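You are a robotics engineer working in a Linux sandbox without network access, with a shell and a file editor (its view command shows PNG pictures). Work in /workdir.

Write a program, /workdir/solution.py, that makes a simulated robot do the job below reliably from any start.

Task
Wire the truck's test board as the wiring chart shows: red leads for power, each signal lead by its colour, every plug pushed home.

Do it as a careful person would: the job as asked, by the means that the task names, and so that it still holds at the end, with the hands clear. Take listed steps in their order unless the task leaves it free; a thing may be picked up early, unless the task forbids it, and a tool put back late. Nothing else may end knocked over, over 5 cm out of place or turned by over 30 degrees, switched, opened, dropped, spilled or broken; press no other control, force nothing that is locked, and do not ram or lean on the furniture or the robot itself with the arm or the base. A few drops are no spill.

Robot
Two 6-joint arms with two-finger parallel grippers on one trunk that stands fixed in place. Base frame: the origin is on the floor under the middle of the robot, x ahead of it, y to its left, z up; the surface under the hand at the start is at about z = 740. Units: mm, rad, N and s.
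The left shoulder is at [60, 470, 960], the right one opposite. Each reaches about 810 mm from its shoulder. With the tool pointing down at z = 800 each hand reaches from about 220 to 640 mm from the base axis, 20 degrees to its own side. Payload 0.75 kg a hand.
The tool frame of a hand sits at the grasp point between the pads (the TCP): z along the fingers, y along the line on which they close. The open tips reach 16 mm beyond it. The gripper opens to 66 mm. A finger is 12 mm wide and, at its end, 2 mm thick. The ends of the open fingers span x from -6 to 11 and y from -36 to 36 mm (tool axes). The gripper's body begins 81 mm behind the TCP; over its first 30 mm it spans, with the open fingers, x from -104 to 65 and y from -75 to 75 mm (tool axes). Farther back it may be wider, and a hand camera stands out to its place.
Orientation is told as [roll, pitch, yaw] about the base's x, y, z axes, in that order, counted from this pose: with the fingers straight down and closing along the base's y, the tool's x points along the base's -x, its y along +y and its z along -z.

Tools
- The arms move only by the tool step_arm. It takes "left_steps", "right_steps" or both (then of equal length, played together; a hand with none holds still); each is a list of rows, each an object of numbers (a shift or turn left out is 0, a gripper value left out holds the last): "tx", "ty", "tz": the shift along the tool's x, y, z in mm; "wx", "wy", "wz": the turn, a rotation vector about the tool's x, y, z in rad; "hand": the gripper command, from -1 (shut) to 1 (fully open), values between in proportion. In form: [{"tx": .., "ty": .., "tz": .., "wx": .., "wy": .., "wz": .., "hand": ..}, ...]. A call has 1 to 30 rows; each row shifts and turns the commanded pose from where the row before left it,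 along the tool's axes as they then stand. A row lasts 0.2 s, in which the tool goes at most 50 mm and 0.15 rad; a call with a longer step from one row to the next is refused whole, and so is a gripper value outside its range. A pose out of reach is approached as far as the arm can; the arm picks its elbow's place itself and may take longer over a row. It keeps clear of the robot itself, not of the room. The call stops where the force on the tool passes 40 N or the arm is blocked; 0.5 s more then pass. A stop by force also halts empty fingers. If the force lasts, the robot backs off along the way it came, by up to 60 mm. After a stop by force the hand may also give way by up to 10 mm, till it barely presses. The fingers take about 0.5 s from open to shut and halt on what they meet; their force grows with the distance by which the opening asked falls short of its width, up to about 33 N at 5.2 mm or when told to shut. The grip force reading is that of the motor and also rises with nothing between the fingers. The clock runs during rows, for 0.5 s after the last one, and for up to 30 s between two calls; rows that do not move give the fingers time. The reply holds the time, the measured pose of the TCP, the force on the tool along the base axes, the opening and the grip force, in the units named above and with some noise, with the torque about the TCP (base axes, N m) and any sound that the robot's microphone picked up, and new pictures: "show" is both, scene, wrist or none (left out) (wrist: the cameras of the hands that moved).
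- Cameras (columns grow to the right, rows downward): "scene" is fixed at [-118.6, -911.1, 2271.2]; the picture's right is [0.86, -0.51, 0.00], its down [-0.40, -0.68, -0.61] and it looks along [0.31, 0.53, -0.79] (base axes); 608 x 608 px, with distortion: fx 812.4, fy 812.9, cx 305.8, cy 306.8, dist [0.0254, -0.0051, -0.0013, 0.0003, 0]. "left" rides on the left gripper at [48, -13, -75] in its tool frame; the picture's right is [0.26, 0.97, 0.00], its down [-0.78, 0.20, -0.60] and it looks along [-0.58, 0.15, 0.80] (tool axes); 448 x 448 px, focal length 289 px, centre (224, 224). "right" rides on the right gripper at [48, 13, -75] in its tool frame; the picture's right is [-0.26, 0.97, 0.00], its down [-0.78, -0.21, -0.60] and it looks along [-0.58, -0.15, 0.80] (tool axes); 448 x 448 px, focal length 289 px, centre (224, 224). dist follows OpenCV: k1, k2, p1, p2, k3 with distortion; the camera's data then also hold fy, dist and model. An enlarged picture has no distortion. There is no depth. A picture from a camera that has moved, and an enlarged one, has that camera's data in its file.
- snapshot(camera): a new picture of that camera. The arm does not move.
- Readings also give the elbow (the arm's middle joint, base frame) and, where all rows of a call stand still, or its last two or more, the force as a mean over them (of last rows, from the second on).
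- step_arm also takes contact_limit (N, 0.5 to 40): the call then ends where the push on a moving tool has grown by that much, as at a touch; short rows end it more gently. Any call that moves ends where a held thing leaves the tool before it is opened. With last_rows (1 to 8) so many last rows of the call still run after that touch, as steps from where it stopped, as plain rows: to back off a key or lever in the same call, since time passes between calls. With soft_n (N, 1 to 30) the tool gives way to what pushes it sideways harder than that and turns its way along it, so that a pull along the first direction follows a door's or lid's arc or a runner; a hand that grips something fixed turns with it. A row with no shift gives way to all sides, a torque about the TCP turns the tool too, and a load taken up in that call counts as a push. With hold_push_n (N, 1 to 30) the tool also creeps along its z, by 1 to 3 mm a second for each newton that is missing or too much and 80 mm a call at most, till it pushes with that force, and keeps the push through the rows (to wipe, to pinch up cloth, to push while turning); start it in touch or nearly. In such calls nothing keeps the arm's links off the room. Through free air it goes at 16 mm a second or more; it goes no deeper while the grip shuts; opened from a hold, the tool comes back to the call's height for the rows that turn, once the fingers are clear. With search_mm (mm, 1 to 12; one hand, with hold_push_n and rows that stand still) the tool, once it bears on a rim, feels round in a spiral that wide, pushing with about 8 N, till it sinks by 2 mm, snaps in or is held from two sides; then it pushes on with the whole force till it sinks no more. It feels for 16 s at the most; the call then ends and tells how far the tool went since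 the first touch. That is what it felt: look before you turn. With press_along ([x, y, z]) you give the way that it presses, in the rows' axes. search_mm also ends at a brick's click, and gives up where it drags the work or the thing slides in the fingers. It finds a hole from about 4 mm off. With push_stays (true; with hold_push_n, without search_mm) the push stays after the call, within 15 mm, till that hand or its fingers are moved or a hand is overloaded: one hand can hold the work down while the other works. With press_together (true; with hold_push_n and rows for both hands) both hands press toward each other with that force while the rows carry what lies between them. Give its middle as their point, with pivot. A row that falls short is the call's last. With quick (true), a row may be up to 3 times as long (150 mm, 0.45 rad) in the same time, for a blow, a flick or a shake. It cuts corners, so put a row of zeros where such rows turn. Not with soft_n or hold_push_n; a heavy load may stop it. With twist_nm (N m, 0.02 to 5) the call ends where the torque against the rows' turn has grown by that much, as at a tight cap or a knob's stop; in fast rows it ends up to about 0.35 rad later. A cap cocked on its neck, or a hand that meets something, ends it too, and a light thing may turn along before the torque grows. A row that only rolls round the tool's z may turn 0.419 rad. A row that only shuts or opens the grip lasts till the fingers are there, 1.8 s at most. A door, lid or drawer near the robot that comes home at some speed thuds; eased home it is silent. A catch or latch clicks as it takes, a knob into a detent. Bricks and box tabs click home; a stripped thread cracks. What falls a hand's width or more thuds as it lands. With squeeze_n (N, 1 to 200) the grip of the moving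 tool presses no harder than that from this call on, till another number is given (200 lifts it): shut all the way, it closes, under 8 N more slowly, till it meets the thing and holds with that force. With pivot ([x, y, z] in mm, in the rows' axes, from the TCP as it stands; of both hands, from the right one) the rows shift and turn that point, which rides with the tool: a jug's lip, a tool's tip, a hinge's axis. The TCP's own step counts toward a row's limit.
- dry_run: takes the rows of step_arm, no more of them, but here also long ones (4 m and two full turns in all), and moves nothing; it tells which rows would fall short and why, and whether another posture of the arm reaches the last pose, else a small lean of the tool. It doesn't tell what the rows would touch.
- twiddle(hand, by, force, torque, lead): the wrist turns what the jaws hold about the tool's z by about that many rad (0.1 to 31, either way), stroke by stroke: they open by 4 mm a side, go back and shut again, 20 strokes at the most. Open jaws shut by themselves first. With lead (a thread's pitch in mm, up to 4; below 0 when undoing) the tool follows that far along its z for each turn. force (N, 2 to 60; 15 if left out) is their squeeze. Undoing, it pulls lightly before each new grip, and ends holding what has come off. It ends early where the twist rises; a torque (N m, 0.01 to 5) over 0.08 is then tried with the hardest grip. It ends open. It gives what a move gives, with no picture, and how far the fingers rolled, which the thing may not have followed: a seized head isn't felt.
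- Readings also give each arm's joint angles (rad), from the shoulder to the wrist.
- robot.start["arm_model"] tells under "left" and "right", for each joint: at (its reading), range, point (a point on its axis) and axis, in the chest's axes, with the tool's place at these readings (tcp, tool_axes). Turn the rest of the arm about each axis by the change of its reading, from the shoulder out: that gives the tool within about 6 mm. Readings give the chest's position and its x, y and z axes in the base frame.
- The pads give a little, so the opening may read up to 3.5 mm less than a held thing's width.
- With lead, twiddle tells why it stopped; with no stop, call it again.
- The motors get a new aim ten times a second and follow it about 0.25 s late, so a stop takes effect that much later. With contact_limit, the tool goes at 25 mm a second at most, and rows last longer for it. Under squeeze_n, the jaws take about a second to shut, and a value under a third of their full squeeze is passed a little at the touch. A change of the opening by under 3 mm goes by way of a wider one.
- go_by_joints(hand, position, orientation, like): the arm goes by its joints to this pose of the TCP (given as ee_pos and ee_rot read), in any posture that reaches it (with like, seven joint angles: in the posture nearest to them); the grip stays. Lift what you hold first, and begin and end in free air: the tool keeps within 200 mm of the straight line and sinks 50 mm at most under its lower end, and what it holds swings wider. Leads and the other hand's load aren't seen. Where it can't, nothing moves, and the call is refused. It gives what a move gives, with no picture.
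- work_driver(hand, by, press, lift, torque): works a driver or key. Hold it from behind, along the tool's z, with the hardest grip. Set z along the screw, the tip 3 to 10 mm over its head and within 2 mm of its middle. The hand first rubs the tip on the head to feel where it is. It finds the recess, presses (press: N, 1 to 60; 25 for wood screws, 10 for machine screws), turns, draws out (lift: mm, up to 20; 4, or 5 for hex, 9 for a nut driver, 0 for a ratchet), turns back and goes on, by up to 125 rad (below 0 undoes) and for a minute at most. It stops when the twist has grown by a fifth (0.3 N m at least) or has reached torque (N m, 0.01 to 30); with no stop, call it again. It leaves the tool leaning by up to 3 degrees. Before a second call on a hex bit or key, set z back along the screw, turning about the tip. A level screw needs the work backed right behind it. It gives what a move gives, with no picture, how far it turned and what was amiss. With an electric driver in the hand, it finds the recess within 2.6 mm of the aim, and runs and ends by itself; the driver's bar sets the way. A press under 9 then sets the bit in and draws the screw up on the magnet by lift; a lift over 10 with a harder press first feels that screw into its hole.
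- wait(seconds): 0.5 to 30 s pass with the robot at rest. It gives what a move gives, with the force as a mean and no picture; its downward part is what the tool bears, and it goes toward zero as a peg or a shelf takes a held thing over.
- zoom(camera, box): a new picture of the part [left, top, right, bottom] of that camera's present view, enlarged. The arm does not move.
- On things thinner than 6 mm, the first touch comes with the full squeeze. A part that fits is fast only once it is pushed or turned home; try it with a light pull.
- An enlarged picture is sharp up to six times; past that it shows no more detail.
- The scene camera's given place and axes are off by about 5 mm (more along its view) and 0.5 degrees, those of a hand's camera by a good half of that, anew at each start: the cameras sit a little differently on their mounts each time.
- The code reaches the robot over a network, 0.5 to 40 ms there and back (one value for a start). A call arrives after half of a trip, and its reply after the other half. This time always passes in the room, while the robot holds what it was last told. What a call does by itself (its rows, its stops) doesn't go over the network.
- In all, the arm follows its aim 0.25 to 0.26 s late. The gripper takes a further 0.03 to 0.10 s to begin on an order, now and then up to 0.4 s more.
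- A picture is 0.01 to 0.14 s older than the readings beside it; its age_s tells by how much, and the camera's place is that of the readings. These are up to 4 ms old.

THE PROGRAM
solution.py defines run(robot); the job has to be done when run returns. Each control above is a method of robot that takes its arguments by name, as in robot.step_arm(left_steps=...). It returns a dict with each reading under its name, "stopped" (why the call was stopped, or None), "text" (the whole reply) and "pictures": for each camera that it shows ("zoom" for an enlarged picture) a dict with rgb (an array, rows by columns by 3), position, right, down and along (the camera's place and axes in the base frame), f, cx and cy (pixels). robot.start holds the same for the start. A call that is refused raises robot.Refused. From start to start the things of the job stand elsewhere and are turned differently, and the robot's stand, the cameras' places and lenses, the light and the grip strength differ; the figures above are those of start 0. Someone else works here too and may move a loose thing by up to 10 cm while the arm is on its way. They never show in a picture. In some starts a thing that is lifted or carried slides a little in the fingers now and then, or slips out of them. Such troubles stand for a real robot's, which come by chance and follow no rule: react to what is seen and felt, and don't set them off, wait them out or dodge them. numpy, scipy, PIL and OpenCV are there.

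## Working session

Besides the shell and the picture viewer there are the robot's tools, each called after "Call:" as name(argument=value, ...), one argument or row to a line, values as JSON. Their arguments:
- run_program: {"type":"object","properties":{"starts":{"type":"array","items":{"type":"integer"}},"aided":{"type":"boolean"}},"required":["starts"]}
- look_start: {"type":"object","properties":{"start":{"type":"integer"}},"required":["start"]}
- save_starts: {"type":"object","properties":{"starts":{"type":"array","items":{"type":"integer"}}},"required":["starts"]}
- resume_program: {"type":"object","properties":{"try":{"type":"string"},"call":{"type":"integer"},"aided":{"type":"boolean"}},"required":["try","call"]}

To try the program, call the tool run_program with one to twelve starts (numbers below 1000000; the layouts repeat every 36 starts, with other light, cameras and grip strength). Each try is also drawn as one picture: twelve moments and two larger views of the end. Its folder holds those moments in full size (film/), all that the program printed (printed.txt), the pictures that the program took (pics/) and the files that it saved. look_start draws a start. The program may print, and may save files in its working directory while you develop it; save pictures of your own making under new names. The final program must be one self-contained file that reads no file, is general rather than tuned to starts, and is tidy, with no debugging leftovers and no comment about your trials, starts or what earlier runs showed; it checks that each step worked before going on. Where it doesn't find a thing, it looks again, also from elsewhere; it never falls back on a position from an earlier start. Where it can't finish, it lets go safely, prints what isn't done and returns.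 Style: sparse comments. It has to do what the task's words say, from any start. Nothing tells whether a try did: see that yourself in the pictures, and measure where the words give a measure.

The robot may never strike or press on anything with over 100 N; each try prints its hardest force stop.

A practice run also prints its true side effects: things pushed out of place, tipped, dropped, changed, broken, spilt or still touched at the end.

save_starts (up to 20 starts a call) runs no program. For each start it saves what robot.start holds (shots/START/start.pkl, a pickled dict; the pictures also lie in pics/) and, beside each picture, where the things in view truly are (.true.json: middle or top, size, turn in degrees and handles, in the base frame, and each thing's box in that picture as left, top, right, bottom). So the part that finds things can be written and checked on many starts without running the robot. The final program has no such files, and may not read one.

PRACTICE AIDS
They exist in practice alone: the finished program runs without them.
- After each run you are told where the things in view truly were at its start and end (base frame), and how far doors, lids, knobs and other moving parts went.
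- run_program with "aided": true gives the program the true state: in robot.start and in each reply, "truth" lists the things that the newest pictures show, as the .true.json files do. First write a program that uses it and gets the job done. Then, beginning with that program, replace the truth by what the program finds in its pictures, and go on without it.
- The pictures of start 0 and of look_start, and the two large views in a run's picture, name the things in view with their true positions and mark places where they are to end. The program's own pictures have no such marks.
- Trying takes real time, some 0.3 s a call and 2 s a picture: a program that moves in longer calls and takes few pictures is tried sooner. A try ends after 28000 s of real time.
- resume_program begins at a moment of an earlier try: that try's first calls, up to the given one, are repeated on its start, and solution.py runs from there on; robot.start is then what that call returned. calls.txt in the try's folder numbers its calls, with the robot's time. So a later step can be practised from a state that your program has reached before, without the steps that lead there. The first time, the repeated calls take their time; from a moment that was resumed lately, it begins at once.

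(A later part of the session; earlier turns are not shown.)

```bash
cd /workdir; cat dev/p3_task.py
```

```text
# ---------------------------------------------------------------- planning

WIRING = [('yellow', 0, 3), ('yellow', 1, 5), ('yellow', 2, 4), ('yellow', 6, 8), ('yellow', 7, 9),
          ('black', 10, 13), ('purple', 11, 12), ('blue', 14, 17), ('green', 15, 18), ('orange', 16, 19)]
COLOUR_AT = {k: colour for colour, *sockets in WIRING for k in sockets}
PARTNER = {k: a + b - k for _, a, b in WIRING for k in (a, b)}
LEANS = np.radians(np.arange(5, 51, 5))
TALL = 75.0
HOVER = 50.0
CARRY = 35.0
BULK = np.array([(x, y, z) for x in (-104, -60, -20, 20, 65) for y in (-75, -38, 0, 38, 75) for z in (-81, -111)])

# How a plug goes in: `grasp` is the hand's pose in the plug's frame and `slant` the plug's turn in the socket.
Plan = collections.namedtuple('Plan', 'cost arm grasp slant', defaults=(None,) * 3)
# How a cable is pinched: at a step of its path, the hand turned by `yaw` and the plugs lying toward `heading`.
Pinch = collections.namedtuple('Pinch', 'cost arm step yaw heading')
# A lead to plug in: the first plug and its socket, the leads to be moved before and the area to be kept clear.
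Goal = collections.namedtuple('Goal', 'cost lead plug socket movers area')


def seat(shape, socket, depth=None, slant=(0, 0, 0)):
    """The pose of a plug whose tip is so deep in a socket; pushed home if no depth is given."""
    depth = shape.tip - shape.shoulder if depth is None else depth
    return pose(turn(slant), (depth, socket_y(socket), 0)) @ pose(np.eye(3), -shape.tip * X)


def lying(shape, x, y, heading):
    return pose(turn(Z * heading), (x, y, TABLE + shape.rest))


def grasp_of(shape, lean):
    """The pose of the hand in the frame of a plug that lies on the table."""
    along = (-1 - 20 * max(lean - 0.7, 0) if shape is POWER else 1) - 22 * np.tan(max(0.33 - lean, 0))
    return hand_at(np.array([along, 0, 5 * np.sin(lean) - shape.rest]), 0, lean)


def upright(place, height, yaw):
    return hand_at(np.r_[place, TABLE + height], yaw, 0)


def backed(hand, by):
    return shifted(hand, -by * hand[:3, 2])


def raised(hand, level=CARRY):
    return shifted(hand, max(level - apply(hand, TIPS)[2], 0) * Z)


def crowding(hand, opening):
    """Zero where the gripper is well clear of the board, infinite where it would touch."""
    blade = FINGER[0][:4] + np.linspace(0, 1, 5)[:, None, None] * (FINGER[0][[4, 6, 5, 7]] - FINGER[0][:4])
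    fingers = np.vstack([finger_points(blade.reshape(-1, 3), side, opening) for side in (1, -1)])
    x, _, z = apply(hand, fingers).T
    room = np.maximum(-x, z - TOP).min()
    x, _, z = apply(hand, BULK).T
    body = min(np.maximum(-x, z - TOP).min(), np.maximum(35 - x, z - TALL).min(), z.min() - TABLE, 130 - x.max())
    return np.inf if min(room, body - 4) < 0 else max(3 - room, 0) + max(15 - body, 0) / 3


def awkwardness(arm, hand, opening):
    """Grows as a pose nears the arm's limits, the board or the robot's trunk."""
    cost = arm.strain(hand)
    if cost < np.inf:
        from_trunk = np.linalg.norm(apply(arm.calibration.board() @ hand, BULK)[:, :2], axis=1).min()
        cost += crowding(hand, opening) + max(130 - from_trunk, 0) ** 2 / 50
    return cost


def reaching(arm, hand):
    """The pose, tipped about the fingertips away from the shoulder if the arm cannot stretch that far."""
    tips = apply(hand, TIPS)
    axis = unit(np.cross(tips - apply(inverse(arm.calibration.board()), arm.shoulder), Z))
    for angle in np.arange(0, 0.6, 0.08):
        R = turn(axis * angle) @ hand[:3, :3]
        if arm.strain(pose(R, tips - R @ TIPS)) < 0.5:
            return pose(R, tips - R @ TIPS)
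    return hand


def alike(A, B):
    return np.linalg.norm((A - B)[:2, 3]) < 12 and abs(wrap(heading_of(A) - heading_of(B))) < 0.5


def loop_of(socket):
    """The outline of the lead that will hang from a socket."""
    middle, half = socket_y((socket + PARTNER[socket]) / 2), abs(socket - PARTNER[socket]) * PITCH / 2
    t = np.linspace(-1, 1, 11)
    return np.c_[(0.42 * half - 172) * (1 - np.abs(t) ** 3), middle + half * t]


def within(points, outline, margin):
    """Tells whether any of a set of points lies within a margin of the outline's hull."""
    sides = ConvexHull(outline).equations
    return (points @ sides[:, :2].T + sides[:, 2]).max(-1).min(-1) < margin


def beside(xs, ys):
    """Points on both sides of the x axis."""
    return np.vstack([patch(xs, ys, 1), patch(xs, ys, 1) * [1, -1, 1]])


def clutter_at(chart, plug):
    """How much lies beside a plug or, worse, on it."""
    side = plug.shape.width / 2
    top, middle = (apply(plug.pose, beside(xs, (0.5, side - 2.7))) for xs in ((-6, 16), (-5, 7)))
    cover = sum(chart.share(colour, middle if colour == 'black' else top).mean()
                for colour in chart.maps if colour != plug.colour)
    return 15 * chart.taken(apply(plug.pose, beside((-9, 9), (side + 3, side + 9)))).mean() + 50 * cover


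def seating(view, colour, socket):
    """The pose of the plug in a socket and how well the picture bears it out."""
    shape = shape_of(colour)
    starts = [shifted(seat(shape, socket), -out * X) for out in np.arange(0, shape.tip - shape.shoulder + 1, 4)]
    fits = [fit_plug(view, colour, start, (3, 0.7, 0.5, 0.05, 0.06, 0.1), (1.6, 1.0, 0.7, 0.5)) for start in starts]
    M, share = max(fits, key=lambda fit: fit[1] + 0.01 * fit[0][0, 3])
    note('  seat', socket, '%.2f' % share, gap(M, starts[0]) * [1, 1, 1, 57, 57, 57])  #D
    return M, share


def carriage(lead, pinch, spot):
    """The hand's poses that lift a pinched lead till its plugs hang free, and those that lay it down on a spot.

    It comes down on an arc that keeps the cable taut, so that the plugs tip over and lie straight.
    """
    start, toward = lead.path[pinch.step], lead.path[[0, -1]].mean(0) - lead.path[pinch.step]
    leg = LEAD - pinch.step if lead.socket is not None else min(max(pinch.step, LEAD - pinch.step), 175) - 12
    reach, yaw = leg + 44, pinch.yaw + wrap(spot[2] - pinch.heading)
    ahead = np.array([np.cos(spot[2]), np.sin(spot[2])])
    end = spot[:2] - (leg + 19) * ahead
    top = np.minimum(start + 0.55 * toward, (-125, np.inf))
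    up = [upright(start, 10, pinch.yaw), upright(start + 0.25 * (top - start), 0.55 * reach + 15, pinch.yaw),
          upright(top, reach + 28, pinch.yaw)]
    arc = [(end + (1.3 * reach - 32) * (1 - np.cos(angle)) * ahead, reach * np.sin(angle))
           for angle in np.radians([74, 62, 48, 32, 16, 0])]
    arc = [(arc[0][0], reach + 28)] + arc[:-1] + [(end, 3.5)]
    down = [upright(place, height, yaw) for place, height in arc]
    return [reaching(pinch.arm, hand) for hand in up], [reaching(pinch.arm, hand) for hand in down]


class Planner:
    """Knows what lies where and chooses what to do next."""

    def __init__(self, arms):
        self.arms, self.chart = arms, Chart((-170, 0), (210, 540), TABLE + 5)
        self.home, self.loose, self.leads, self.ways = {}, [], [], {}
        self.attempts, self.refusals = np.zeros((0, 2)), []
        self.idle = self.restless = 0

    def take_stock(self):
        """Finds the loose plugs on the chart, the leads that they belong to and which of those lies on which."""
        before, self.loose, self.leads = self.loose, [], []
        for colour in MIXES:
            wanted = sum(COLOUR_AT[k] == colour and k not in self.home for k in COLOUR_AT)
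            plugs = []
            for score, M in find_plugs(self.chart, colour, 0.75)[:wanted] if wanted else ():
                known = [plug for plug in before if plug.colour == colour and alike(plug.pose, M) and plug not in plugs]
                plug = known[0] if known else Plug(colour, M)
                plug.pose, plug.score = M, score
                plug.clutter = clutter_at(self.chart, plug)
                plugs.append(plug)
            self.loose += plugs
            plugs += [plug for k, plug in self.home.items() if plug.colour == colour and PARTNER[k] not in self.home]
            self.leads += find_leads(self.chart, plugs) if plugs else []
        for a, b in itertools.combinations(self.leads, 2):
            votes = a.lies_on(self.chart, b)
            if votes:
                (b if votes > 0 else a).riders.add(a if votes > 0 else b)

    def attempt(self, place):
        self.attempts = np.vstack([self.attempts, place])

    def attempts_at(self, points, radius):
        """How often the fingers have gone for something here that still lies here."""
        return np.sum(np.linalg.norm(self.attempts[:, None] - points, axis=2).min(1, initial=np.inf) < radius)

    def ways_in(self, socket):
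        """The ways to hold a plug while it goes into a socket. A slant toward the shoulder adds reach."""
        shape = shape_of(COLOUR_AT[socket])
        slants = [(0.012, 0, 0.025), (0.025, 0, 0.05)] if shape is POWER else [(0.2, 0, 0), (0.4, 0, 0)]
        ways = []
        for arm, lean in itertools.product(self.arms, LEANS):
            grasp, options = grasp_of(shape, lean), []
            for extra, slant in zip((0, 1.5, 3), -arm.side * np.array([(0, 0, 0)] + slants)):
                hand = seat(shape, socket, slant=slant) @ grasp
                cost = 2 * arm.strain(hand) + crowding(hand, shape.width) + arm.strain(raised(shifted(hand, -35 * X)))
                options.append(Plan(cost + extra + ((lean - 0.52) / 0.3) ** 2, arm, grasp, slant))
            ways.append(min(options, key=lambda way: way.cost))
        ways.sort(key=lambda way: way.cost)
        return [way._replace(cost=way.cost - ways[0].cost) for way in ways if way.cost < np.inf]

    def plan(self, plug, socket):
        if socket not in self.ways:
            self.ways[socket] = self.ways_in(socket)
        best = Plan(np.inf)
        for way in self.ways[socket]:
            if way.cost < best.cost:
                hand = plug.pose @ way.grasp
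                cost = way.cost + awkwardness(way.arm, hand, plug.shape.width + 10)
                cost += way.arm.strain(backed(hand, HOVER)) / 2
                cost += 1.5 * sum(k == socket and grasp is way.grasp for k, grasp in self.refusals)
                best = way._replace(cost=cost) if cost < best.cost else best
        return best

    def trouble(self, lead, plug, socket):
        """How hard it is to plug in a lead from where it lies, beginning with this plug."""
        if len(lead.plugs) < 2:
            return np.inf
        cost, mate, mouth = 0, plug.mate, np.array([-30, socket_y(socket), 0])
        if mate.socket is None:
            own, goal = apply(inverse(mate.pose), [plug.pose[:3, 3], mouth])[:, 1]
            x, y, _ = mate.pose[:3, 3] - mouth
            cost += 3 * (goal * np.sign(own) < 15) + 8 * (abs(y) < 25 and x > -70) + max(np.hypot(x, y) - 195, 0) / 6
            cost += 3 * ((plug.pose[1, 3] > mate.pose[1, 3]) != (socket < PARTNER[socket]))
        for end, k, weight in [(plug, socket, 1.0), (mate, PARTNER[socket], 0.6)][:len(lead.loose)]:
            if cost < 30:
                cost += weight * (self.plan(end, k).cost + end.clutter + 4 * self.attempts_at(end.pose[:2, 3], 12))
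        return cost

    def goals(self, lead):
        for socket in COLOUR_AT:
            free = COLOUR_AT[socket] == lead.colour and socket not in self.home
            if free and (PARTNER[socket] == lead.socket or lead.socket is None and PARTNER[socket] not in self.home):
                for plug in lead.loose or [None]:
                    yield plug, socket

    def choose(self):
        """The lead that can be plugged in after the fewest moves of itself and of others."""
        def piled(leads):
            more = set().union(leads, *[lead.riders for lead in leads])
            return more if more == leads else piled(more)

        goals, bearable = [], 7 + 3 * self.restless
        for lead in self.leads:
            others = [other for other in self.leads if other is not lead and other.socket is None
                      and (lead.socket is None or lead not in other.riders)]
            for plug, socket in self.goals(lead):
                loop, trouble = loop_of(socket), self.trouble(lead, plug, socket)
                swept = np.vstack([loop, lead.path])
                in_loop = {other for other in others if within(other.marks, loop, 20)}
                in_sweep = {other for other in others if within(other.marks[-len(other.loose):], swept, 8)}
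                choices = [(bearable, in_loop | {lead}, loop), (trouble, in_loop | in_sweep, swept)]
                for cost, movers, area in choices[:1 + (trouble < bearable)]:
                    movers = {other for other in piled(movers | lead.riders) if other is lead or other in others}
                    movers -= set(others) if self.idle > 8 else set()
                    cost += sum(10 + 2 * self.attempts_at(other.path, 6) for other in movers)
                    cost += abs(lead.path[-1, 1] - socket_y(socket)) / 200 - 30 * (lead.socket is not None)
                    cost += 3 * sum(k in (socket, PARTNER[socket]) for k, _ in self.refusals)
                    goals.append(Goal(cost, lead, plug, socket, movers, area))
        return min(goals, key=lambda goal: goal.cost, default=None)

    def spots(self, lead, goal):
        """Places to lay a lead as (cost, (x, y, heading) of its plugs), the best first."""
        chart, whole = self.chart, lead.socket is None
        spots = np.array(list(itertools.product(np.arange(-290, -60, 10), np.arange(-480, 481, 10),
                                                np.arange(-4, 5) * 0.3)))
        cos, sin = np.cos(spots[:, 2:]), np.sin(spots[:, 2:])

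        def laid(xs):
            x, y = np.array([(x, y * min((x + 162) / 22, 1) ** 0.5 * whole) for x in xs for y in (-22, 22)]).T
            return np.stack([spots[:, :1] + cos * x - sin * y, spots[:, 1:2] + sin * x + cos * y], -1)

        plugs, cable = laid((-15, 0, 15, 30)), laid(np.arange(-161 if whole else -70, -20, 7))
        marks = laid((-140, -70, 0) if whole else (0,))
        taken = (chart.taken(chart.grid) > 0.5) & ~chart.near(lead.line, 5) & ~chart.near(lead.line[len(lead.path):], 15)
        loose = chart.near(np.vstack([np.zeros((0, 2))] + [other.line for other in self.leads if other is not lead]), 2)
        cost = (np.maximum(28 - chart.room(taken | ~chart.seen & on_table(chart.grid, 15), plugs), 0) / 6) ** 2
        cost += 7 * np.clip((12 - chart.room(loose, cable)) / 10, 0, 1) + 3 * spots[:, 2] ** 2
        cost += 100 * ~(on_table(plugs, 25).all(1) & on_table(cable, -12).all(1) & (plugs[..., 0] < -40).all(1))
        own = [goal.socket] if lead is goal.lead else [socket for _, socket in self.goals(lead)]
        middles = [socket_y((k + PARTNER[k]) / 2 if whole else k) for k in own]
        astray = np.abs(spots[:, 1:2] - middles).min(1, initial=1000)
        cost += astray / 200 + np.clip((astray - 45) / 15, 0, 14 if lead is goal.lead else 6)
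        pending = [a for _, a, b in WIRING if not {a, b} <= set(self.home)]
        blocked = sum(within(marks, loop_of(a), 28) for a in pending if lead.shape is POWER or a not in own)
        if lead is goal.lead and goal.movers == {lead}:
            cost += 0.3 * blocked
        else:
            cost += 4 * np.minimum(blocked, 2) + 30 * within(marks, goal.area, 28) * (lead is not goal.lead)
        if not whole:
            span = np.linalg.norm(cable[:, 0] - (-30, socket_y(lead.socket)), axis=1)
            cost += np.maximum(span - 190, 0) / 4 + np.maximum(50 - np.abs(spots[:, 1] - socket_y(lead.socket)), 0) / 6
        order = np.argsort(cost)
        return [(cost[k], spots[k]) for k in np.r_[order[:40], order[40:2400:12]]]

    def pinches(self, lead):
        """Ways to pinch a lead, the best first: near its middle or, if one end is plugged in, near the other."""
        options, whole = [], lead.socket is None
        for step in np.arange(14, 295, 10) if whole else np.arange(194, 295, 10):
            place, along = lead.path[step], lead.along[step]
            frame = pose(turn(Z * np.arctan2(along[1], along[0])), np.r_[place, 0])
            cost = abs(step - LEAD / 2) / 10 if whole else abs(LEAD - 30 - step) / 30
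            cost += 25 * self.chart.taken(apply(frame, beside((-6, 6), (5, 11)))).mean() + 5 * self.attempts_at(place, 8)
            cost += 20 * max(0.6 - self.chart.share(cable_of(lead.colour), lead.path[step - 5:step + 6]).mean(), 0)
            inward = np.sign(apply(inverse(frame), np.r_[lead.path[[0, -1]].mean(0), 0])[1])
            for arm, yaw in itertools.product(self.arms, heading_of(frame) + np.array([0, np.pi])):
                total = cost + awkwardness(arm, upright(place, 0, yaw), 22) + 100 * ~on_table(place, -14)
                options.append(Pinch(total, arm, step, yaw, heading_of(frame) + whole * inward * np.pi / 2))
        return sorted((pinch for pinch in options if pinch.cost < 100), key=lambda pinch: pinch.cost)

    def plan_shift(self, lead, goal):
        """The pinch and the spot for moving a lead, or None."""
        pinches, best, least = self.pinches(lead), None, 80.0
        pinches = [pinch for arm in self.arms for pinch in [p for p in pinches if p.arm is arm][:10]]
        for cost, spot in self.spots(lead, goal):
            for pinch in pinches:
                if cost + pinch.cost < least:
                    up, down = carriage(lead, pinch, spot)
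                    total = cost + pinch.cost + abs(wrap(spot[2] - pinch.heading))
                    total += (pinch.arm.strain(up[-1]) + pinch.arm.strain(down[0])) / 2
                    total += awkwardness(pinch.arm, down[-1], 16) if total < least else 0
                    if total < least and pinch.arm.turns_freely(up[-1], down[0]):
                        best, least = (pinch, spot), total
        note(' shift cost %.1f' % least); self.last = least  #D
        return best
```

```bash
cd /workdir; cat dev/p4_job.py dev/dbg.py
```

```text
# ---------------------------------------------------------------- the job

class Hold:
    """A plug in the fingers; `held` is its pose in the tool's frame."""

    def __init__(self, plan, plug, socket, held):
        self.arm, self.slant, self.socket, self.held = plan.arm, plan.slant, socket, held
        self.colour, self.shape, self.full = plug.colour, plug.shape, plug.shape.tip - plug.shape.shoulder

    def hand(self, depth, off=(0, 0, 0)):
        """The hand's pose with the plug's tip so deep in the socket."""
        R = self.held[:3, :3]
        unrolled = R @ turn(X * np.arctan2(R[1, 2], R[1, 1])) if self.shape is SIGNAL else R
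        plug = shifted(seat(self.shape, self.socket, depth, self.slant), off)
        return plug @ inverse(pose(unrolled, self.held[:3, 3]))

    def tip(self):
        return apply(self.arm.tool() @ self.held, self.shape.tip * X) - socket_y(self.socket) * Y

    def refit(self, view):
        """Measures the plug anew, since it may have slid or tipped in the fingers; returns how well it fits."""
        tool = view.cam @ inverse(self.arm.mount)
        guess = tool @ self.held
        M, share = fit_plug(view, self.colour, guess, (1.5, 0.5, 1.5, 0.15, 0.08, 0.02))
        if share < (0.45 if self.colour == 'black' else 0.72):
            for x, z, tip in itertools.product((-5, 0, 5), (-4, 0, 4), (-0.25, 0, 0.25)):
                start = guess @ pose(turn(Y * tip), (x, 0, z))
                other, value = fit_plug(view, self.colour, start, (3, 0.5, 3, 0.15, 0.15, 0.02), (2.5, 1.5, 0.8, 0.5))
                M, share = (other, value) if value > max(share + 0.1, 0.5) else (M, share)
        dump(view, 'held', plugs=[(self.colour, M)], guess=guess)  #D
        change = gap(inverse(tool) @ M, self.held)  #D
        note(' held %.2f' % share, (inverse(tool) @ M)[:3, 3], change[:3], np.degrees(change[3:]), self.arm.width)  #D
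        if share > 0.45:
            self.held = inverse(tool) @ M
        return share

    def sight(self, view, socket=None):
        view.cover(apply(view.cam @ inverse(self.arm.mount) @ self.held, np.vstack(self.shape.solids)))
        return self.arm.calibration.sight(view, socket)

    def face(self, first):
        """Looks at plug and socket, from a little aside so that the hole shows between the fingers."""
        arm = self.arm
        for aside, lower in ((4.5, 0), (2.5, 3), (6.5, 1.5)):
            eye = (self.hand(-12) @ arm.mount)[:3, 3]
            off = (0, -arm.side * aside, min(12 * eye[2] / (-12 - eye[0]) - 7, 0) - lower)
            if not arm.go(self.hand(-17, off), self.hand(-12, off), speed=12, exact=True) or not self.shape.fills(arm.width):
                note(' DROPPED', arm.width)  #D
                return False
            if first or lower:
                self.sight(arm.look())
            view = arm.look_at(seat(self.shape, self.socket, 2)[:3, 3], 190)
            self.refit(view)
            if self.sight(view, self.socket):
                break
            note(' NOHOLE')  #D
        note(' front', self.tip(), 'crowd %.1f' % crowding(self.hand(self.full), self.shape.width))  #D
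        return crowding(self.hand(self.full - 1), self.shape.width) + arm.strain(self.hand(0)) < np.inf

    def line_up(self, off):
        """Brings the tip just before the hole, with every joint already moving the way that it will go on."""
        arm = self.arm
        near, inside = (arm.joints_for(self.hand(depth, off)) for depth in (-4, 2))
        run_up = near - np.where(inside > near, 0.008, -0.008)
        for k in range(4):
            done = arm.go(self.hand(-8, off), run_up, near, self.hand(-2.5, off), speed=6, exact=True, again=k > 0)
            miss = np.linalg.norm((self.tip() - off)[1:])
            note(' pre', self.tip() - off)  #D
            if not done or miss < 0.5 + 0.1 * k:
                break
        return done and miss < 4

    def push(self, off):
        """Pushes ever harder, but beyond a light push only once the tip is in the hole; tells whether it snapped home."""
        arm, point, entry = self.arm, apply(self.held, self.shape.tip * X), None
        arm.heard = arm.heard.replace('snap', '')
        for force in range(0, 22, 3):
            depth, *across = self.tip()
            if force > 9 and depth < self.full / 3.8 or np.linalg.norm(across) > 5 or depth > self.full + 4:
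                break
            done = arm.press(self.hand(max(depth, 0) + 2, off), point, force * X)
            note(' push' if force else ' try', force, self.tip(), arm.force, arm.heard)  #D
            if entry is None and self.tip()[0] > 2.5:
                entry = np.clip(self.tip() * (0, 1, 1), -2, 2)
            if 'snap' in arm.heard:
                arm.press(self.hand(self.full + 1, off), point, 13 * X)
                arm.bias += 0.4 * ((off if entry is None else entry) - arm.bias)
                note(' firm', self.tip(), arm.force, np.degrees(gap(arm.tool(), self.hand(self.full))[3:]), 'bias', arm.bias)  #D
                return True
            if not done:
                break
        return False

    def insert(self, refusals):
        """Carries the plug to its socket and tries the hole, first where it is seen and then round about."""
        arm = self.arm
        if not arm.go(raised(arm.tool()), raised(self.hand(-30)), self.hand(-22), speed=35):
            return False
        angles = np.array([0, 1, 0.5, 1.5]) * np.pi + refusals * np.pi / 4
        for k, off in enumerate([np.zeros(3)] * 2 + [1.4 * (np.cos(angle) * Y + np.sin(angle) * Z) for angle in angles]):
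            if not self.face(k == 0) or not self.line_up(arm.bias + off):
                note(' ODD')  #D
                return False
            if self.push(arm.bias + off):
                return True
            dump(arm.look_at(seat(self.shape, self.socket, 0)[:3, 3], 190), 'stuck', plugs=[(self.colour, arm.tool() @ self.held)])  #D
            arm.relax()
            arm.go(shifted(arm.tool(), -(self.tip()[0] + 14) * X), speed=8)
        return False


class Job:
    def __init__(self, robot):
        self.calibration = Calibration()
        self.arms = [Arm(robot, name, self.calibration) for name in ('left', 'right')]
        self.planner = Planner(self.arms)
        self.home, self.chart = self.planner.home, self.planner.chart
        self.tried, self.parked = set(), set()

    def rise(self, arm, *targets, **options):
        """Lifts the empty hand clear and takes it on; tells whether it got there."""
        for _ in range(3):
            if arm.go(raised(arm.tool(), 70), *targets, **options):
                return True
            arm.go(shifted(arm.tool(), np.array([-15, 0, 15])), speed=10)
        return False

    def park(self, arm):
        aside = hand_at(np.array([-240, arm.side * 400, 230]), 0, 0)
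        if arm not in self.parked and self.rise(arm, aside, opening=OPENING):
            self.parked.add(arm)
        return arm in self.parked

    def make_room(self, arm):
        if not all(self.park(other) for other in self.arms if other is not arm):
            raise Stuck('An arm is held fast.')
        self.parked.discard(arm)

    def let_go(self, arm, opening):
        arm.relax()
        arm.grip(opening)
        arm.go(backed(arm.tool(), 40), speed=20)

    # -- looking

    def find_board(self):
        for arm in self.arms:
            arm.mount = find_mount(arm.look([60, 100, 388, 428]))[0]
        for x, y, lean in ((-170, 150, 0.25), (-120, 200, 0.25), (-230, 120, 0.3)):
            seen = []
            for arm in self.arms:
                arm.go(hand_at(np.array([x, arm.side * y, 210]), -0.26 * arm.side, lean), exact=True)
                view = arm.look()
                seen.append(self.calibration.sight(view) and self.calibration.sight(arm.look([112, 112, 336, 336])))
                table = patch((-210, -10), view.cam[1, 3] + np.array([-200, 200]), 4) + TABLE * Z
                white = np.nanmedian(sample(view.masked(view.rgb), view.project(table)), 0)
                arm.cast = white / white.mean()
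            if all(seen):
                return
        raise Stuck('The board was not found.')

    def overlook(self, y):
        """Takes a hand to where its camera sees the table around y from high above."""
        options = []
        for arm, lower, aside in itertools.product(self.arms, (0, 25, 50), (0, 25, 50)):
            hand = hand_at(np.array([-320 + lower / 2, y + arm.side * aside, 345 - lower]), -0.26 * arm.side, 0.12)
            options.append((arm.strain(hand) + (lower + abs(aside - 25)) / 20 + 2 * (arm in self.parked), arm, hand))
        _, arm, hand = min(options, key=lambda option: option[0])
        self.make_room(arm)
        self.rise(arm, hand, opening=OPENING, rest=1)
        return arm

    def survey(self, y):
        """Charts the table around y."""
        y = np.clip(y, -355, 355)
        arm = self.overlook(y)
        views = [arm.look([left, 0, left + 244, 244]) for left in ((0, 204) if y > 0 else (204, 0))]
        seen = [view for view in views if self.calibration.sight(view)]
        for view in views:
            view.cam = (seen or views)[-1].cam
        self.chart.enter(*views)
        dump(views[0], 'survey', seen=len(seen), more=[pack(views[1])], home=list(self.home))  #D
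        note('survey %.0f' % y, len(seen))  #D

    def refresh(self, ys):
        """Charts the table anew around these values of y."""
        ys, middles = np.sort(ys), []
        while len(ys):
            near, ys = ys[ys < ys[0] + 260], ys[ys >= ys[0] + 260]
            self.chart.erase(near[0] - 25, near[-1] + 25)
            middles.append((near[0] + near[-1]) / 2)
        for y in middles[::-1 if self.arms[1] in self.parked else 1]:
            self.survey(y)
        self.planner.take_stock()

    def inspect(self, first):
        """Looks at five sockets and notes which hold a plug; returns the plugs that are not fully home."""
        sockets, middle = self.tried & set(range(first, first + 5)), socket_y(first + 2)
        if not sockets:
            return []
        view = self.overlook(middle).look_at(middle * Y, 130)
        seen = self.calibration.sight(view)
        dump(view, 'seats', plugs=[(COLOUR_AT[k], seat(shape_of(COLOUR_AT[k]), k)) for k in sockets], home=sockets)  #D
        crept = []
        for socket in sockets if seen else ():
            M, share = seating(view, COLOUR_AT[socket], socket)
            plug = self.home.pop(socket, None)
            if share > (0.25 if plug else 0.55):
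                known, plug = plug is not None, plug or Plug(COLOUR_AT[socket], M)
                plug.socket, self.home[socket] = socket, plug
                if not known or M[0, 3] < seat(plug.shape, socket)[0, 3] - 1.8:
                    note('CREPT', socket, known)  #D
                    plug.pose = M
                    crept.append(plug)
            elif plug:  #D
                note('EMPTY', socket)  #D
        return crept

    def sweep(self, offset=0):
        """Goes over the whole board and table; tells whether every plug was found home."""
        crept, order = [], -1 if self.arms[1] in self.parked else 1
        for first in (15, 10, 5, 0)[::order]:
            crept += self.inspect(first)
        for plug in crept:
            self.plug_in(plug, plug.socket)
        if len(self.home) < len(COLOUR_AT):
            for y in (-350, -120, 120, 350)[::-1 if self.arms[1] in self.parked else 1]:
                self.survey(y + offset)
        self.planner.take_stock()
        return not crept and len(self.home) == len(COLOUR_AT)

    # -- moving a lead by its cable

    def find_cable(self, arm, lead, step):
        """Finds a point of a cable again from close by."""
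        view = arm.look()
        self.calibration.sight(view)
        place, across = lead.path[step], lead.along[step, ::-1] * [1, -1]
        chart, offsets = Chart(place, (40, 40), TABLE + 2).enter(view), np.arange(-12, 12.1, 0.5)
        shares = chart.share(cable_of(lead.colour), lead.path[step - 8:step + 9] + offsets[:, None, None] * across)
        shares = gaussian_filter1d(shares.mean(1), 2) - np.abs(offsets) / 50
        dump(view, 'cable', plugs=[], path=lead.path)  #D
        note(' cable %.2f' % shares.max(), offsets[shares.argmax()])  #D
        return place + offsets[shares.argmax()] * across if shares.max() > 0.2 else None

    def shift(self, lead, pinch, spot):
        """Lifts a lead by its cable and lays it down on a spot."""
        arm, place = pinch.arm, lead.path[pinch.step]
        self.make_room(arm)
        if not self.rise(arm, upright(place, 100, pinch.yaw), upright(place, 50, pinch.yaw), opening=45, exact=True):
            return
        place = self.find_cable(arm, lead, pinch.step)
        if place is None:
            note(' GONE')  #D
            return
        arm.grip(15)
        arm.go(upright(place, 20, pinch.yaw), upright(place, 7, pinch.yaw), speed=15, exact=True)
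        arm.touch_down(upright(place, -5, pinch.yaw))
        note(' down', apply(arm.tool(), TIPS) - np.r_[place, TABLE], arm.force)  #D
        up, down = carriage(lead, pinch, spot)
        if arm.grip(0) and arm.go(up[0], speed=8) and 0.4 < arm.width < 7:
            note(' pinched', arm.width)  #D
            if arm.go(*up[1:], speed=28) and arm.go(down[0], speed=30, rest=2):
                arm.go(*down[1:], speed=18)
            else:
                arm.go(upright(apply(arm.tool(), TIPS)[:2] - (40, 0), 30, pinch.yaw), speed=15)
            note(' laid', arm.width)  #D
        else:  #D
            note(' BAD PINCH', arm.width)  #D
        self.let_go(arm, 15)

    # -- plugging in

    def locate(self, arm, plug):
        """Finds a plug again from close by; tells whether it still lies as planned."""
        view = arm.look()
        self.calibration.sight(view)
        found = [plug.pose]
        if plug.socket is None:
            chart = Chart(plug.pose[:2, 3], (65, 65), TABLE + plug.shape.rest).enter(view)
            found = [M for _, M in find_plugs(chart, plug.colour, 0.55) if np.linalg.norm((M - plug.pose)[:2, 3]) < 16]
        if not found:
            dump(view, 'gone', plugs=[(plug.colour, plug.pose)])  #D
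            note(' GONE')  #D
            return False
        planned, plug.pose = plug.pose, fit_plug(view, plug.colour, found[0], (3, 3, 0.7, 0.15, 0.1, 0.2))[0]
        dump(view, 'hover', plugs=[(plug.colour, plug.pose)])  #D
        note(' hover', plug.pose[:3, 3], np.degrees(turn_of(plug.pose[:3, :3])))  #D
        return abs(wrap(heading_of(planned) - heading_of(plug.pose))) < 0.5

    def topple(self, arm, axis):
        """Rolls a plug that stood on its edge, so that it will drop on its flat side."""
        here = shifted(arm.tool(), 8 * Z)
        rolled = [turn(axis * angle) @ here[:3, :3] for angle in (0.7, -0.7)]
        rolled = [pose(R, apply(here, TIPS) - R @ TIPS) for R in rolled]
        arm.go(here, *[hand for hand in rolled if awkwardness(arm, hand, 26) < 6][:1], speed=10)

    def pick(self, plug, plan):
        """Takes a plug off the table or out of its socket; returns its pose in the tool's frame, or None."""
        arm, grasp, shape = plan.arm, plan.grasp, plug.shape
        opening, aloft = shape.width + 10, plug.socket is not None

        def levelled(M):
            level = lying(shape, *M[:2, 3], heading_of(M))
            return shifted(level, np.clip(M[2, 3] - level[2, 3], -2, 40 if aloft else 4) * Z)

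        self.make_room(arm)
        hover = backed(plug.pose @ grasp, HOVER)
        if not self.rise(arm, raised(hover, 60), hover, opening=opening, exact=True) or not self.locate(arm, plug):
            return None
        arm.go(backed(levelled(plug.pose) @ grasp, 17), speed=12, exact=True)
        view = arm.look_at(plug.pose[:3, 3], 170)
        found, share = fit_plug(view, plug.colour, plug.pose, (2.5, 2.5, 2, 0.2, 0.1, 0.1))
        dump(view, 'close', plugs=[(plug.colour, found)])  #D
        note(' close %.2f' % share, found[:3, 3], np.degrees(turn_of(found[:3, :3])))  #D
        for rise in (0, 4) if share > 0.3 else ():
            hand = shifted(levelled(found) @ grasp, rise * Z)
            arm.go(hand, speed=5)
            note(' down', gap(arm.tool(), hand)[:3], arm.force)  #D
            held = inverse(arm.tool()) @ found
            arm.grip(0)
            if shape.fills(arm.width):
                R = inverse(grasp)[:3, :3]
                R = turn(Y * turn_of(held[:3, :3] @ R.T)[1]) @ R @ turn(X * np.pi / 6 * (arm.width < 9.8))
                here = arm.tool()
                arm.go(shifted(here, -35 * X if aloft else [-8 * (found[0, 3] > -50), 0, 25]), speed=8 if aloft else 20)
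                return pose(R, held[:3, 3] * [1, 0, 1])
            note(' BAD GRIP', arm.width)  #D
            dump(arm.look(), 'badgrip')  #D
            if shape is POWER and 6 < arm.width < 9.5:
                self.topple(arm, found[:3, 0])
                break
            arm.grip(opening)
        self.let_go(arm, opening)
        return None

    def lay_back(self, plan, place, held):
        arm, hand = plan.arm, place @ plan.grasp
        hand = shifted(hand, np.clip(place[2, 3] - (hand @ held)[2, 3], 1.5, 8) * Z)
        arm.go(shifted(arm.tool(), -15 * X), speed=10)
        if arm.go(raised(arm.tool()), raised(hand), shifted(hand, 12 * Z), speed=35, exact=True):
            arm.go(hand, speed=6)

    def plug_in(self, plug, socket):
        """Tells whether the plug went home; if it did not, it is left on the table."""
        planner, plan, shape = self.planner, self.planner.plan(plug, socket), plug.shape
        note('PLAN', plug.colour, socket, plug.pose[:2, 3], '%.0f deg' % np.degrees(heading_of(plug.pose)), 'cost %.1f' % plan.cost, plan.arm and plan.arm.name, None if plan.arm is None else 'lean %.0f' % np.degrees(np.arccos(-plan.grasp[2, 2])), '' if plan.slant is None else plan.slant * 57)  #D
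        planner.attempt(plug.pose[:2, 3])
        held = self.pick(plug, plan) if plan.arm else None
        if held is None:
            return False
        arm, hold = plan.arm, Hold(plan, plug, socket, held)
        self.home.pop(socket, None)
        self.tried.add(socket)
        hold.refit(arm.look_at((arm.tool() @ held)[:3, 3], 190))
        if shape.fills(arm.width) and hold.insert(sum(k == socket for k, _ in planner.refusals)):
            plug.pose, plug.socket, self.home[socket] = seat(shape, socket), socket, plug
            self.let_go(arm, shape.width + 16)
            dump(arm.look_at(plug.pose[:3, 3], 150), 'home', plugs=[(plug.colour, plug.pose)])  #D
            note('HOME', socket)  #D
            return True
        planner.refusals.append((socket, plan.grasp))
        arm.trail, plug.socket = Trail(), None
        if arm.width > 2:
            self.lay_back(plan, lying(shape, min(plug.pose[0, 3], -70), plug.pose[1, 3], heading_of(plug.pose)), hold.held)
        self.let_go(arm, shape.width + 10)
        return False

    def advance(self, goal):
        """Takes the next step toward a goal; returns the values of y around which things may have moved."""
        planner = self.planner
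        planner.idle += 1
        if not goal.movers:
            if self.plug_in(goal.plug, goal.socket):
                planner.idle = planner.restless = 0
            return np.r_[goal.lead.line[:, 1], socket_y(goal.socket)]
        lead = min(goal.movers, key=lambda lead: (len(lead.riders & goal.movers), lead is goal.lead, lead.line[:, 0].mean()))
        planner.restless += lead is goal.lead
        pinch, spot = planner.plan_shift(lead, goal) or (None, lead.path[-1])
        note('PLAN shift', lead.colour, lead.path[-1], 'for', goal.lead.colour, goal.socket, len(goal.movers), pinch and (pinch.arm.name, int(pinch.step)), 'to', spot)  #D
        planner.attempt(lead.path[pinch.step if pinch else 0])
        if pinch:
            self.shift(lead, pinch, spot)
        return np.r_[lead.line[:, 1], spot[1] - 30, spot[1] + 30, spot[1] - 160 * np.sin(spot[-1]) * bool(pinch)]

    def wire(self):
        self.sweep()
        searches = 0
        for _ in range(100):
            goal = self.planner.choose()
            dump_state(self.planner, goal)  #D
            if goal is None or self.planner.idle > 24:
                searches += 1
                if self.sweep(30 * (searches % 3 - 1)) or searches > 4:
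                    return
                continue
            moved = self.advance(goal)
            self.arms[0].robot.save()  #D
            if any('pop' in arm.heard for arm in self.arms):
                self.arms[0].heard = self.arms[1].heard = ''
                self.sweep()
            elif len(self.home) < len(COLOUR_AT):
                self.refresh(moved)
            else:
                self.planner.take_stock()


class Stuck(Exception):
    pass


def run(robot):
    cv2.setNumThreads(1)
    robot = Rec(robot)  #D
    job = Job(robot)
    robot.job = job  #D
    try:
        job.find_board()
        job.wire()
    except Stuck as trouble:
        print(trouble)
    for arm in job.arms:
        job.park(arm)
    for colour, a, b in WIRING:
        if a not in job.home or b not in job.home:
            print(f'Not done: the {cable_of(colour)} lead between sockets {a + 1} and {b + 1}, counted from the left.')
    robot.save(True)  #D


# ---- debugging aids
import pickle, time
np.set_printoptions(precision=1, suppress=True, linewidth=200)
_count = [0]; _clock = [0.0]; _notes = open('notes.txt', 'w'); _truth = [None]
Arm.moves = []
def note(*a):
    print('%4.0f v%d' % (_clock[0], _count[0]), *a, file=_notes, flush=True)
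def pack(view):
    return dict(png=cv2.imencode('.png', np.clip(view.rgb, 0, 255).astype(np.uint8))[1], bits=np.packbits(view.free), f=view.f, centre=view.centre, cam=view.cam, mount=view.mount, cast=view.cast,
             width=view.width, name=view.arm.name, truth=_truth[0], board=view.arm.calibration.board(), q=view.arm.q, tool=view.arm.tool())
def dump(view, tag, **more):
    _count[0] += 1
    pickle.dump(dict(pack(view), tag=tag, **more), open('v%04d_%s.pkl' % (_count[0], tag), 'wb'))

def chart_picture(planner, goal):
    ch = planner.chart; im = np.clip(np.nan_to_num(ch.even) * 215, 0, 255).astype(np.uint8)[::-1, ::-1].copy()
    px = lambda P: np.round((ch.grid[-1, -1, :2] - np.asarray(P)[..., :2])[..., ::-1]).astype(np.int32)
    for lead in planner.leads:
        c = (255, 0, 255) if goal and lead in goal.movers else (0, 200, 0) if goal and lead is goal.lead else (0, 255, 255)
        for p in px(lead.path[::14]).tolist(): cv2.circle(im, p, 1, c, -1)
        for plug in lead.loose: cv2.line(im, *px(apply(plug.pose, [[18, 0, 0], [30, 0, 0]])).tolist(), c, 2)
        if lead.riders: cv2.putText(im, 'u', px(lead.path[154] - 8).tolist(), 0, .5, (255, 0, 0), 2)
    if goal: cv2.polylines(im, [px(loop_of(goal.socket))], False, (0, 160, 0), 1)
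    cv2.putText(im, '%s %.0fs' % (_count[0], _clock[0]), (5, 410), 0, .7, (255, 255, 0), 2)
    return im
def dump_state(planner, goal):
    _count[0] += 1
    cv2.imwrite('c%04d.jpg' % _count[0], chart_picture(planner, goal)[..., ::-1], [cv2.IMWRITE_JPEG_QUALITY, 92])
    note('leads', ' '.join('%s%s(%.0f,%.0f|%.0f|%s)' % (l.colour[:3], '' if len(l.plugs) == 2 else '1', *l.path[-1], l.cost, ','.join('%.1f/%.0f' % (p.score, p.clutter) for p in l.loose)) for l in planner.leads))
    if goal: note('goal', goal.lead.colour, goal.socket, '%.1f' % goal.cost, [l.colour for l in goal.movers], 'trouble %.1f' % planner.trouble(goal.lead, goal.plug, goal.socket))

class Rec:
    def __init__(self, robot):
        self.robot, self.start, self.Refused, self.log, self.t0 = robot, robot.start, robot.Refused, [], time.time()
    def __getattr__(self, name):
        def call(**kw):
            t = time.time(); r = getattr(self.robot, name)(**kw)
            _clock[0] = r.get('clock', _clock[0]); _truth[0] = r.get('truth', _truth[0])
            if r.get('heard') and r['heard'] != 'snap': note('HEARD', r['heard'])
            self.log.append((name, kw, {k: v for k, v in r.items() if k not in ('pictures', 'text', 'truth')}, time.time() - t))
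            return r
        return call
    def save(self, end=False):
        pickle.dump(({k: v for k, v in self.start.items() if k != 'pictures'}, self.log, Arm.moves), open('log.pkl', 'wb'))
        if end: print('real %.0f s, cpu %.0f s, sim %.0f s, %d calls, home %d' % (time.time() - self.t0, time.process_time(), _clock[0], len(self.log), len(self.job.home)))
```

```bash
cd /workdir; ls runs/020_start1 | head -80 | tr '\n' ' '; python3 dev/n.py 020:1 | cut -c1-3000
```

```text
c0005.jpg c0012.jpg c0019.jpg c0026.jpg c0033.jpg c0040.jpg c0043.jpg c0050.jpg c0057.jpg c0060.jpg c0064.jpg c0067.jpg c0070.jpg c0074.jpg c0079.jpg c0082.jpg c0087.jpg c0091.jpg c0095.jpg c0098.jpg c0102.jpg c0107.jpg c0114.jpg c0121.jpg c0124.jpg c0127.jpg c0131.jpg c0134.jpg c0137.jpg c0143.jpg c0149.jpg c0155.jpg c0161.jpg c0167.jpg c0173.jpg c0180.jpg c0185.jpg c0192.jpg c0195.jpg c0202.jpg c0205.jpg c0213.jpg c0218.jpg c0221.jpg c0228.jpg c0235.jpg c0238.jpg c0241.jpg c0244.jpg c0251.jpg c0265.jpg c0268.jpg c0271.jpg c0274.jpg c0277.jpg c0280.jpg c0283.jpg c0299.jpg c0302.jpg c0305.jpg c0308.jpg c0311.jpg c0314.jpg c0317.jpg c0325.jpg c0333.jpg c0336.jpg c0351.jpg c0368.jpg c0378.jpg c0381.jpg c0388.jpg c0391.jpg c0394.jpg c0398.jpg c0401.jpg c0404.jpg c0407.jpg c0411.jpg c0415.jpg == 020_start1
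23 v5 yel3 | 61 v12 yel0 | 95 v19 bla10 | 137 v26 bla13 | 169 v33 yel6 | 212 v40 S:yel* !STOP left stopped in row 8 ( | 247 v43 yel2 | 278 v50 yel4 | 313 v57 S:yel !STOP right stopped in row 8  !STOP right None ['right hand | 347 v60 S:blu !STOP right stopped in row 7  !STOP right None ['right hand | 383 v64 S:yel -- !STOP left stopped in row 4 ( !BAD PINCH 0.0 | 415 v67 S:yel* !STOP left stopped in row 7 ( | 445 v70 yel8 --0 | 459 v74 yel8 --0 !BAD GRIP 8.0 | 478 v79 S:yel* !STOP left stopped in row 10  | 508 v82 yel8 --0 !BAD GRIP 8.0 | 526 v87 yel8 --0 | 540 v91 yel8 --0 | 555 v95 S:yel* !STOP left stopped in row 9 ( | 583 v98 yel8 --0 | 597 v102 yel8 --0 !BAD GRIP 7.8 | 615 v107 gre18 | 652 v114 gre15 | 686 v121 S:yel* !STOP left stopped in row 7 ( | 715 v124 S:yel* !STOP left stopped in row 11  | 746 v127 yel8 --0 | 761 v131 S:yel* !STOP left stopped in row 10  | 790 v134 S:yel* !STOP left stopped in row 7 ( | 818 v137 yel8 --0 !BAD GRIP 16.7 !BAD GRIP 16.9 | 840 v143 yel8 --0 !BAD GRIP 16.7 !BAD GRIP 16.7 | 861 v149 yel8 --0 !BAD GRIP 16.7 !BAD GRIP 16.7 | 882 v155 yel8 --0 !BAD GRIP 16.7 !BAD GRIP 16.7 | 903 v161 yel8 --0 !BAD GRIP 16.7 !BAD GRIP 16.5 | 925 v167 yel8 --0 !BAD GRIP 16.7 !BAD GRIP 16.7 | 952 v173 ora16 | 987 v180 ora19 --0 | 1006 v185 ora19 | 1040 v192 S:yel* !STOP right stopped in row 8  | 1069 v195 yel7 | 1116 v202 S:yel* !STOP left stopped in row 9 ( | 1150 v205 yel9 !NOHOLE | 1192 v213 yel1 --0 !STOP left stopped in row 9 ( | 1215 v218 S:yel* -- !STOP left stopped in row 6 ( !BAD PINCH 0.0 | 1241 v221 blu14 | 1278 v228 blu17 | 1318 v235 S:yel* !STOP right stopped in row 8  | 1346 v238 S:yel* !STOP left stopped in row 10  | 1383 v241 S:yel* !STOP left stopped in row 10  | 1411 v244 yel1 | 1441 v251 yel5 !HEARD pop | 1476 v257 EMPTY 0 | 1500 v265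 S:yel* -- !STOP left stopped in row 9 ( !BAD PINCH 0.0 | 1521 v268 S:yel* -- !GONE | 1533 v271 S:yel* -- !GONE | 1543 v274 S:yel* -- !GONE | 1553 v277 S:yel* -- !GONE | 1564 v280 S:yel* -- !GONE | 1576 v283 yel8 ok4 !NOHOLE !NOHOLE !NOHOLE !STOP left stopped in row 2 ( | 1664 v299 S:yel* -- !STOP left stopped in row 10  !BAD PINCH 0.0 | 1689 v302 S:yel* -- !STOP left stopped in row 12  !BAD PINCH 0.0 | 1712 v305 S:yel* -- !GONE | 1724 v308 S:yel -- !STOP left stopped in row 8 ( !BAD PINCH 0.0 | 1747 v311 S:yel* -- !GONE | 1758 v314 S:yel* -- !STOP left stopped in row 9 ( !BAD PINCH 0.0 | 1785 v317 pur12 | 1824 v325 pur11 | 1859 v333 S:yel* -- !GONE | 1873 v336 S:yel* !STOP left stopped in row 7 ( !HEARD pop | 1904 v338 EMPTY 1 | 1904 v338 CREPT 3 True | 1915 v341 yel3 !HEARD pop | 1957 v351 yel1 --0 !BAD GRIP 8.0 !HEARD pop | 1998 v356 EMPTY 5 | 2006 v358 yel3 !HEARD pop | 2052 v368 S:yel* -- !STOP left stopped in row 7 ( !BAD PINCH 0.0 | 2097 v378 S:yel* !STOP left stopped in row 8 ( !HEARD thud !STOP left None ['left hand o | 2129 v381 yel0 | 2164 v388 S:yel* -- !STOP left None ['left hand o !STOP left None ['left hand o !STOP left None ['left hand o !STOP left None ['left hand 
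```

```bash
cd /workdir; cat > dev/cm.py <<'E'
import sys,glob,cv2,numpy as np
run=sys.argv[1].replace(':','_start'); lo,hi=int(sys.argv[2]),int(sys.argv[3]); sc=float(sys.argv[4]) if len(sys.argv)>4 else 0.75
fs=[f for f in sorted(glob.glob(f'/workdir/runs/{run}/c0*.jpg')) if lo<=int(f[-8:-4])<=hi]
ims=[cv2.resize(cv2.imread(f),None,fx=sc,fy=sc,interpolation=cv2.INTER_AREA) for f in fs]
cols=2 if sc<=0.8 else 1
while len(ims)%cols: ims.append(ims[0]*0)
cv2.imwrite('/workdir/out/m.png',np.vstack([np.hstack(ims[i:i+cols]) for i in range(0,len(ims),cols)]))
print([f[-8:-4] for f in fs])
E
python3 dev/cm.py 020:1 5 79
```

```text
['0005', '0012', '0019', '0026', '0033', '0040', '0043', '0050', '0057', '0060', '0064', '0067', '0070', '0074', '0079']
```

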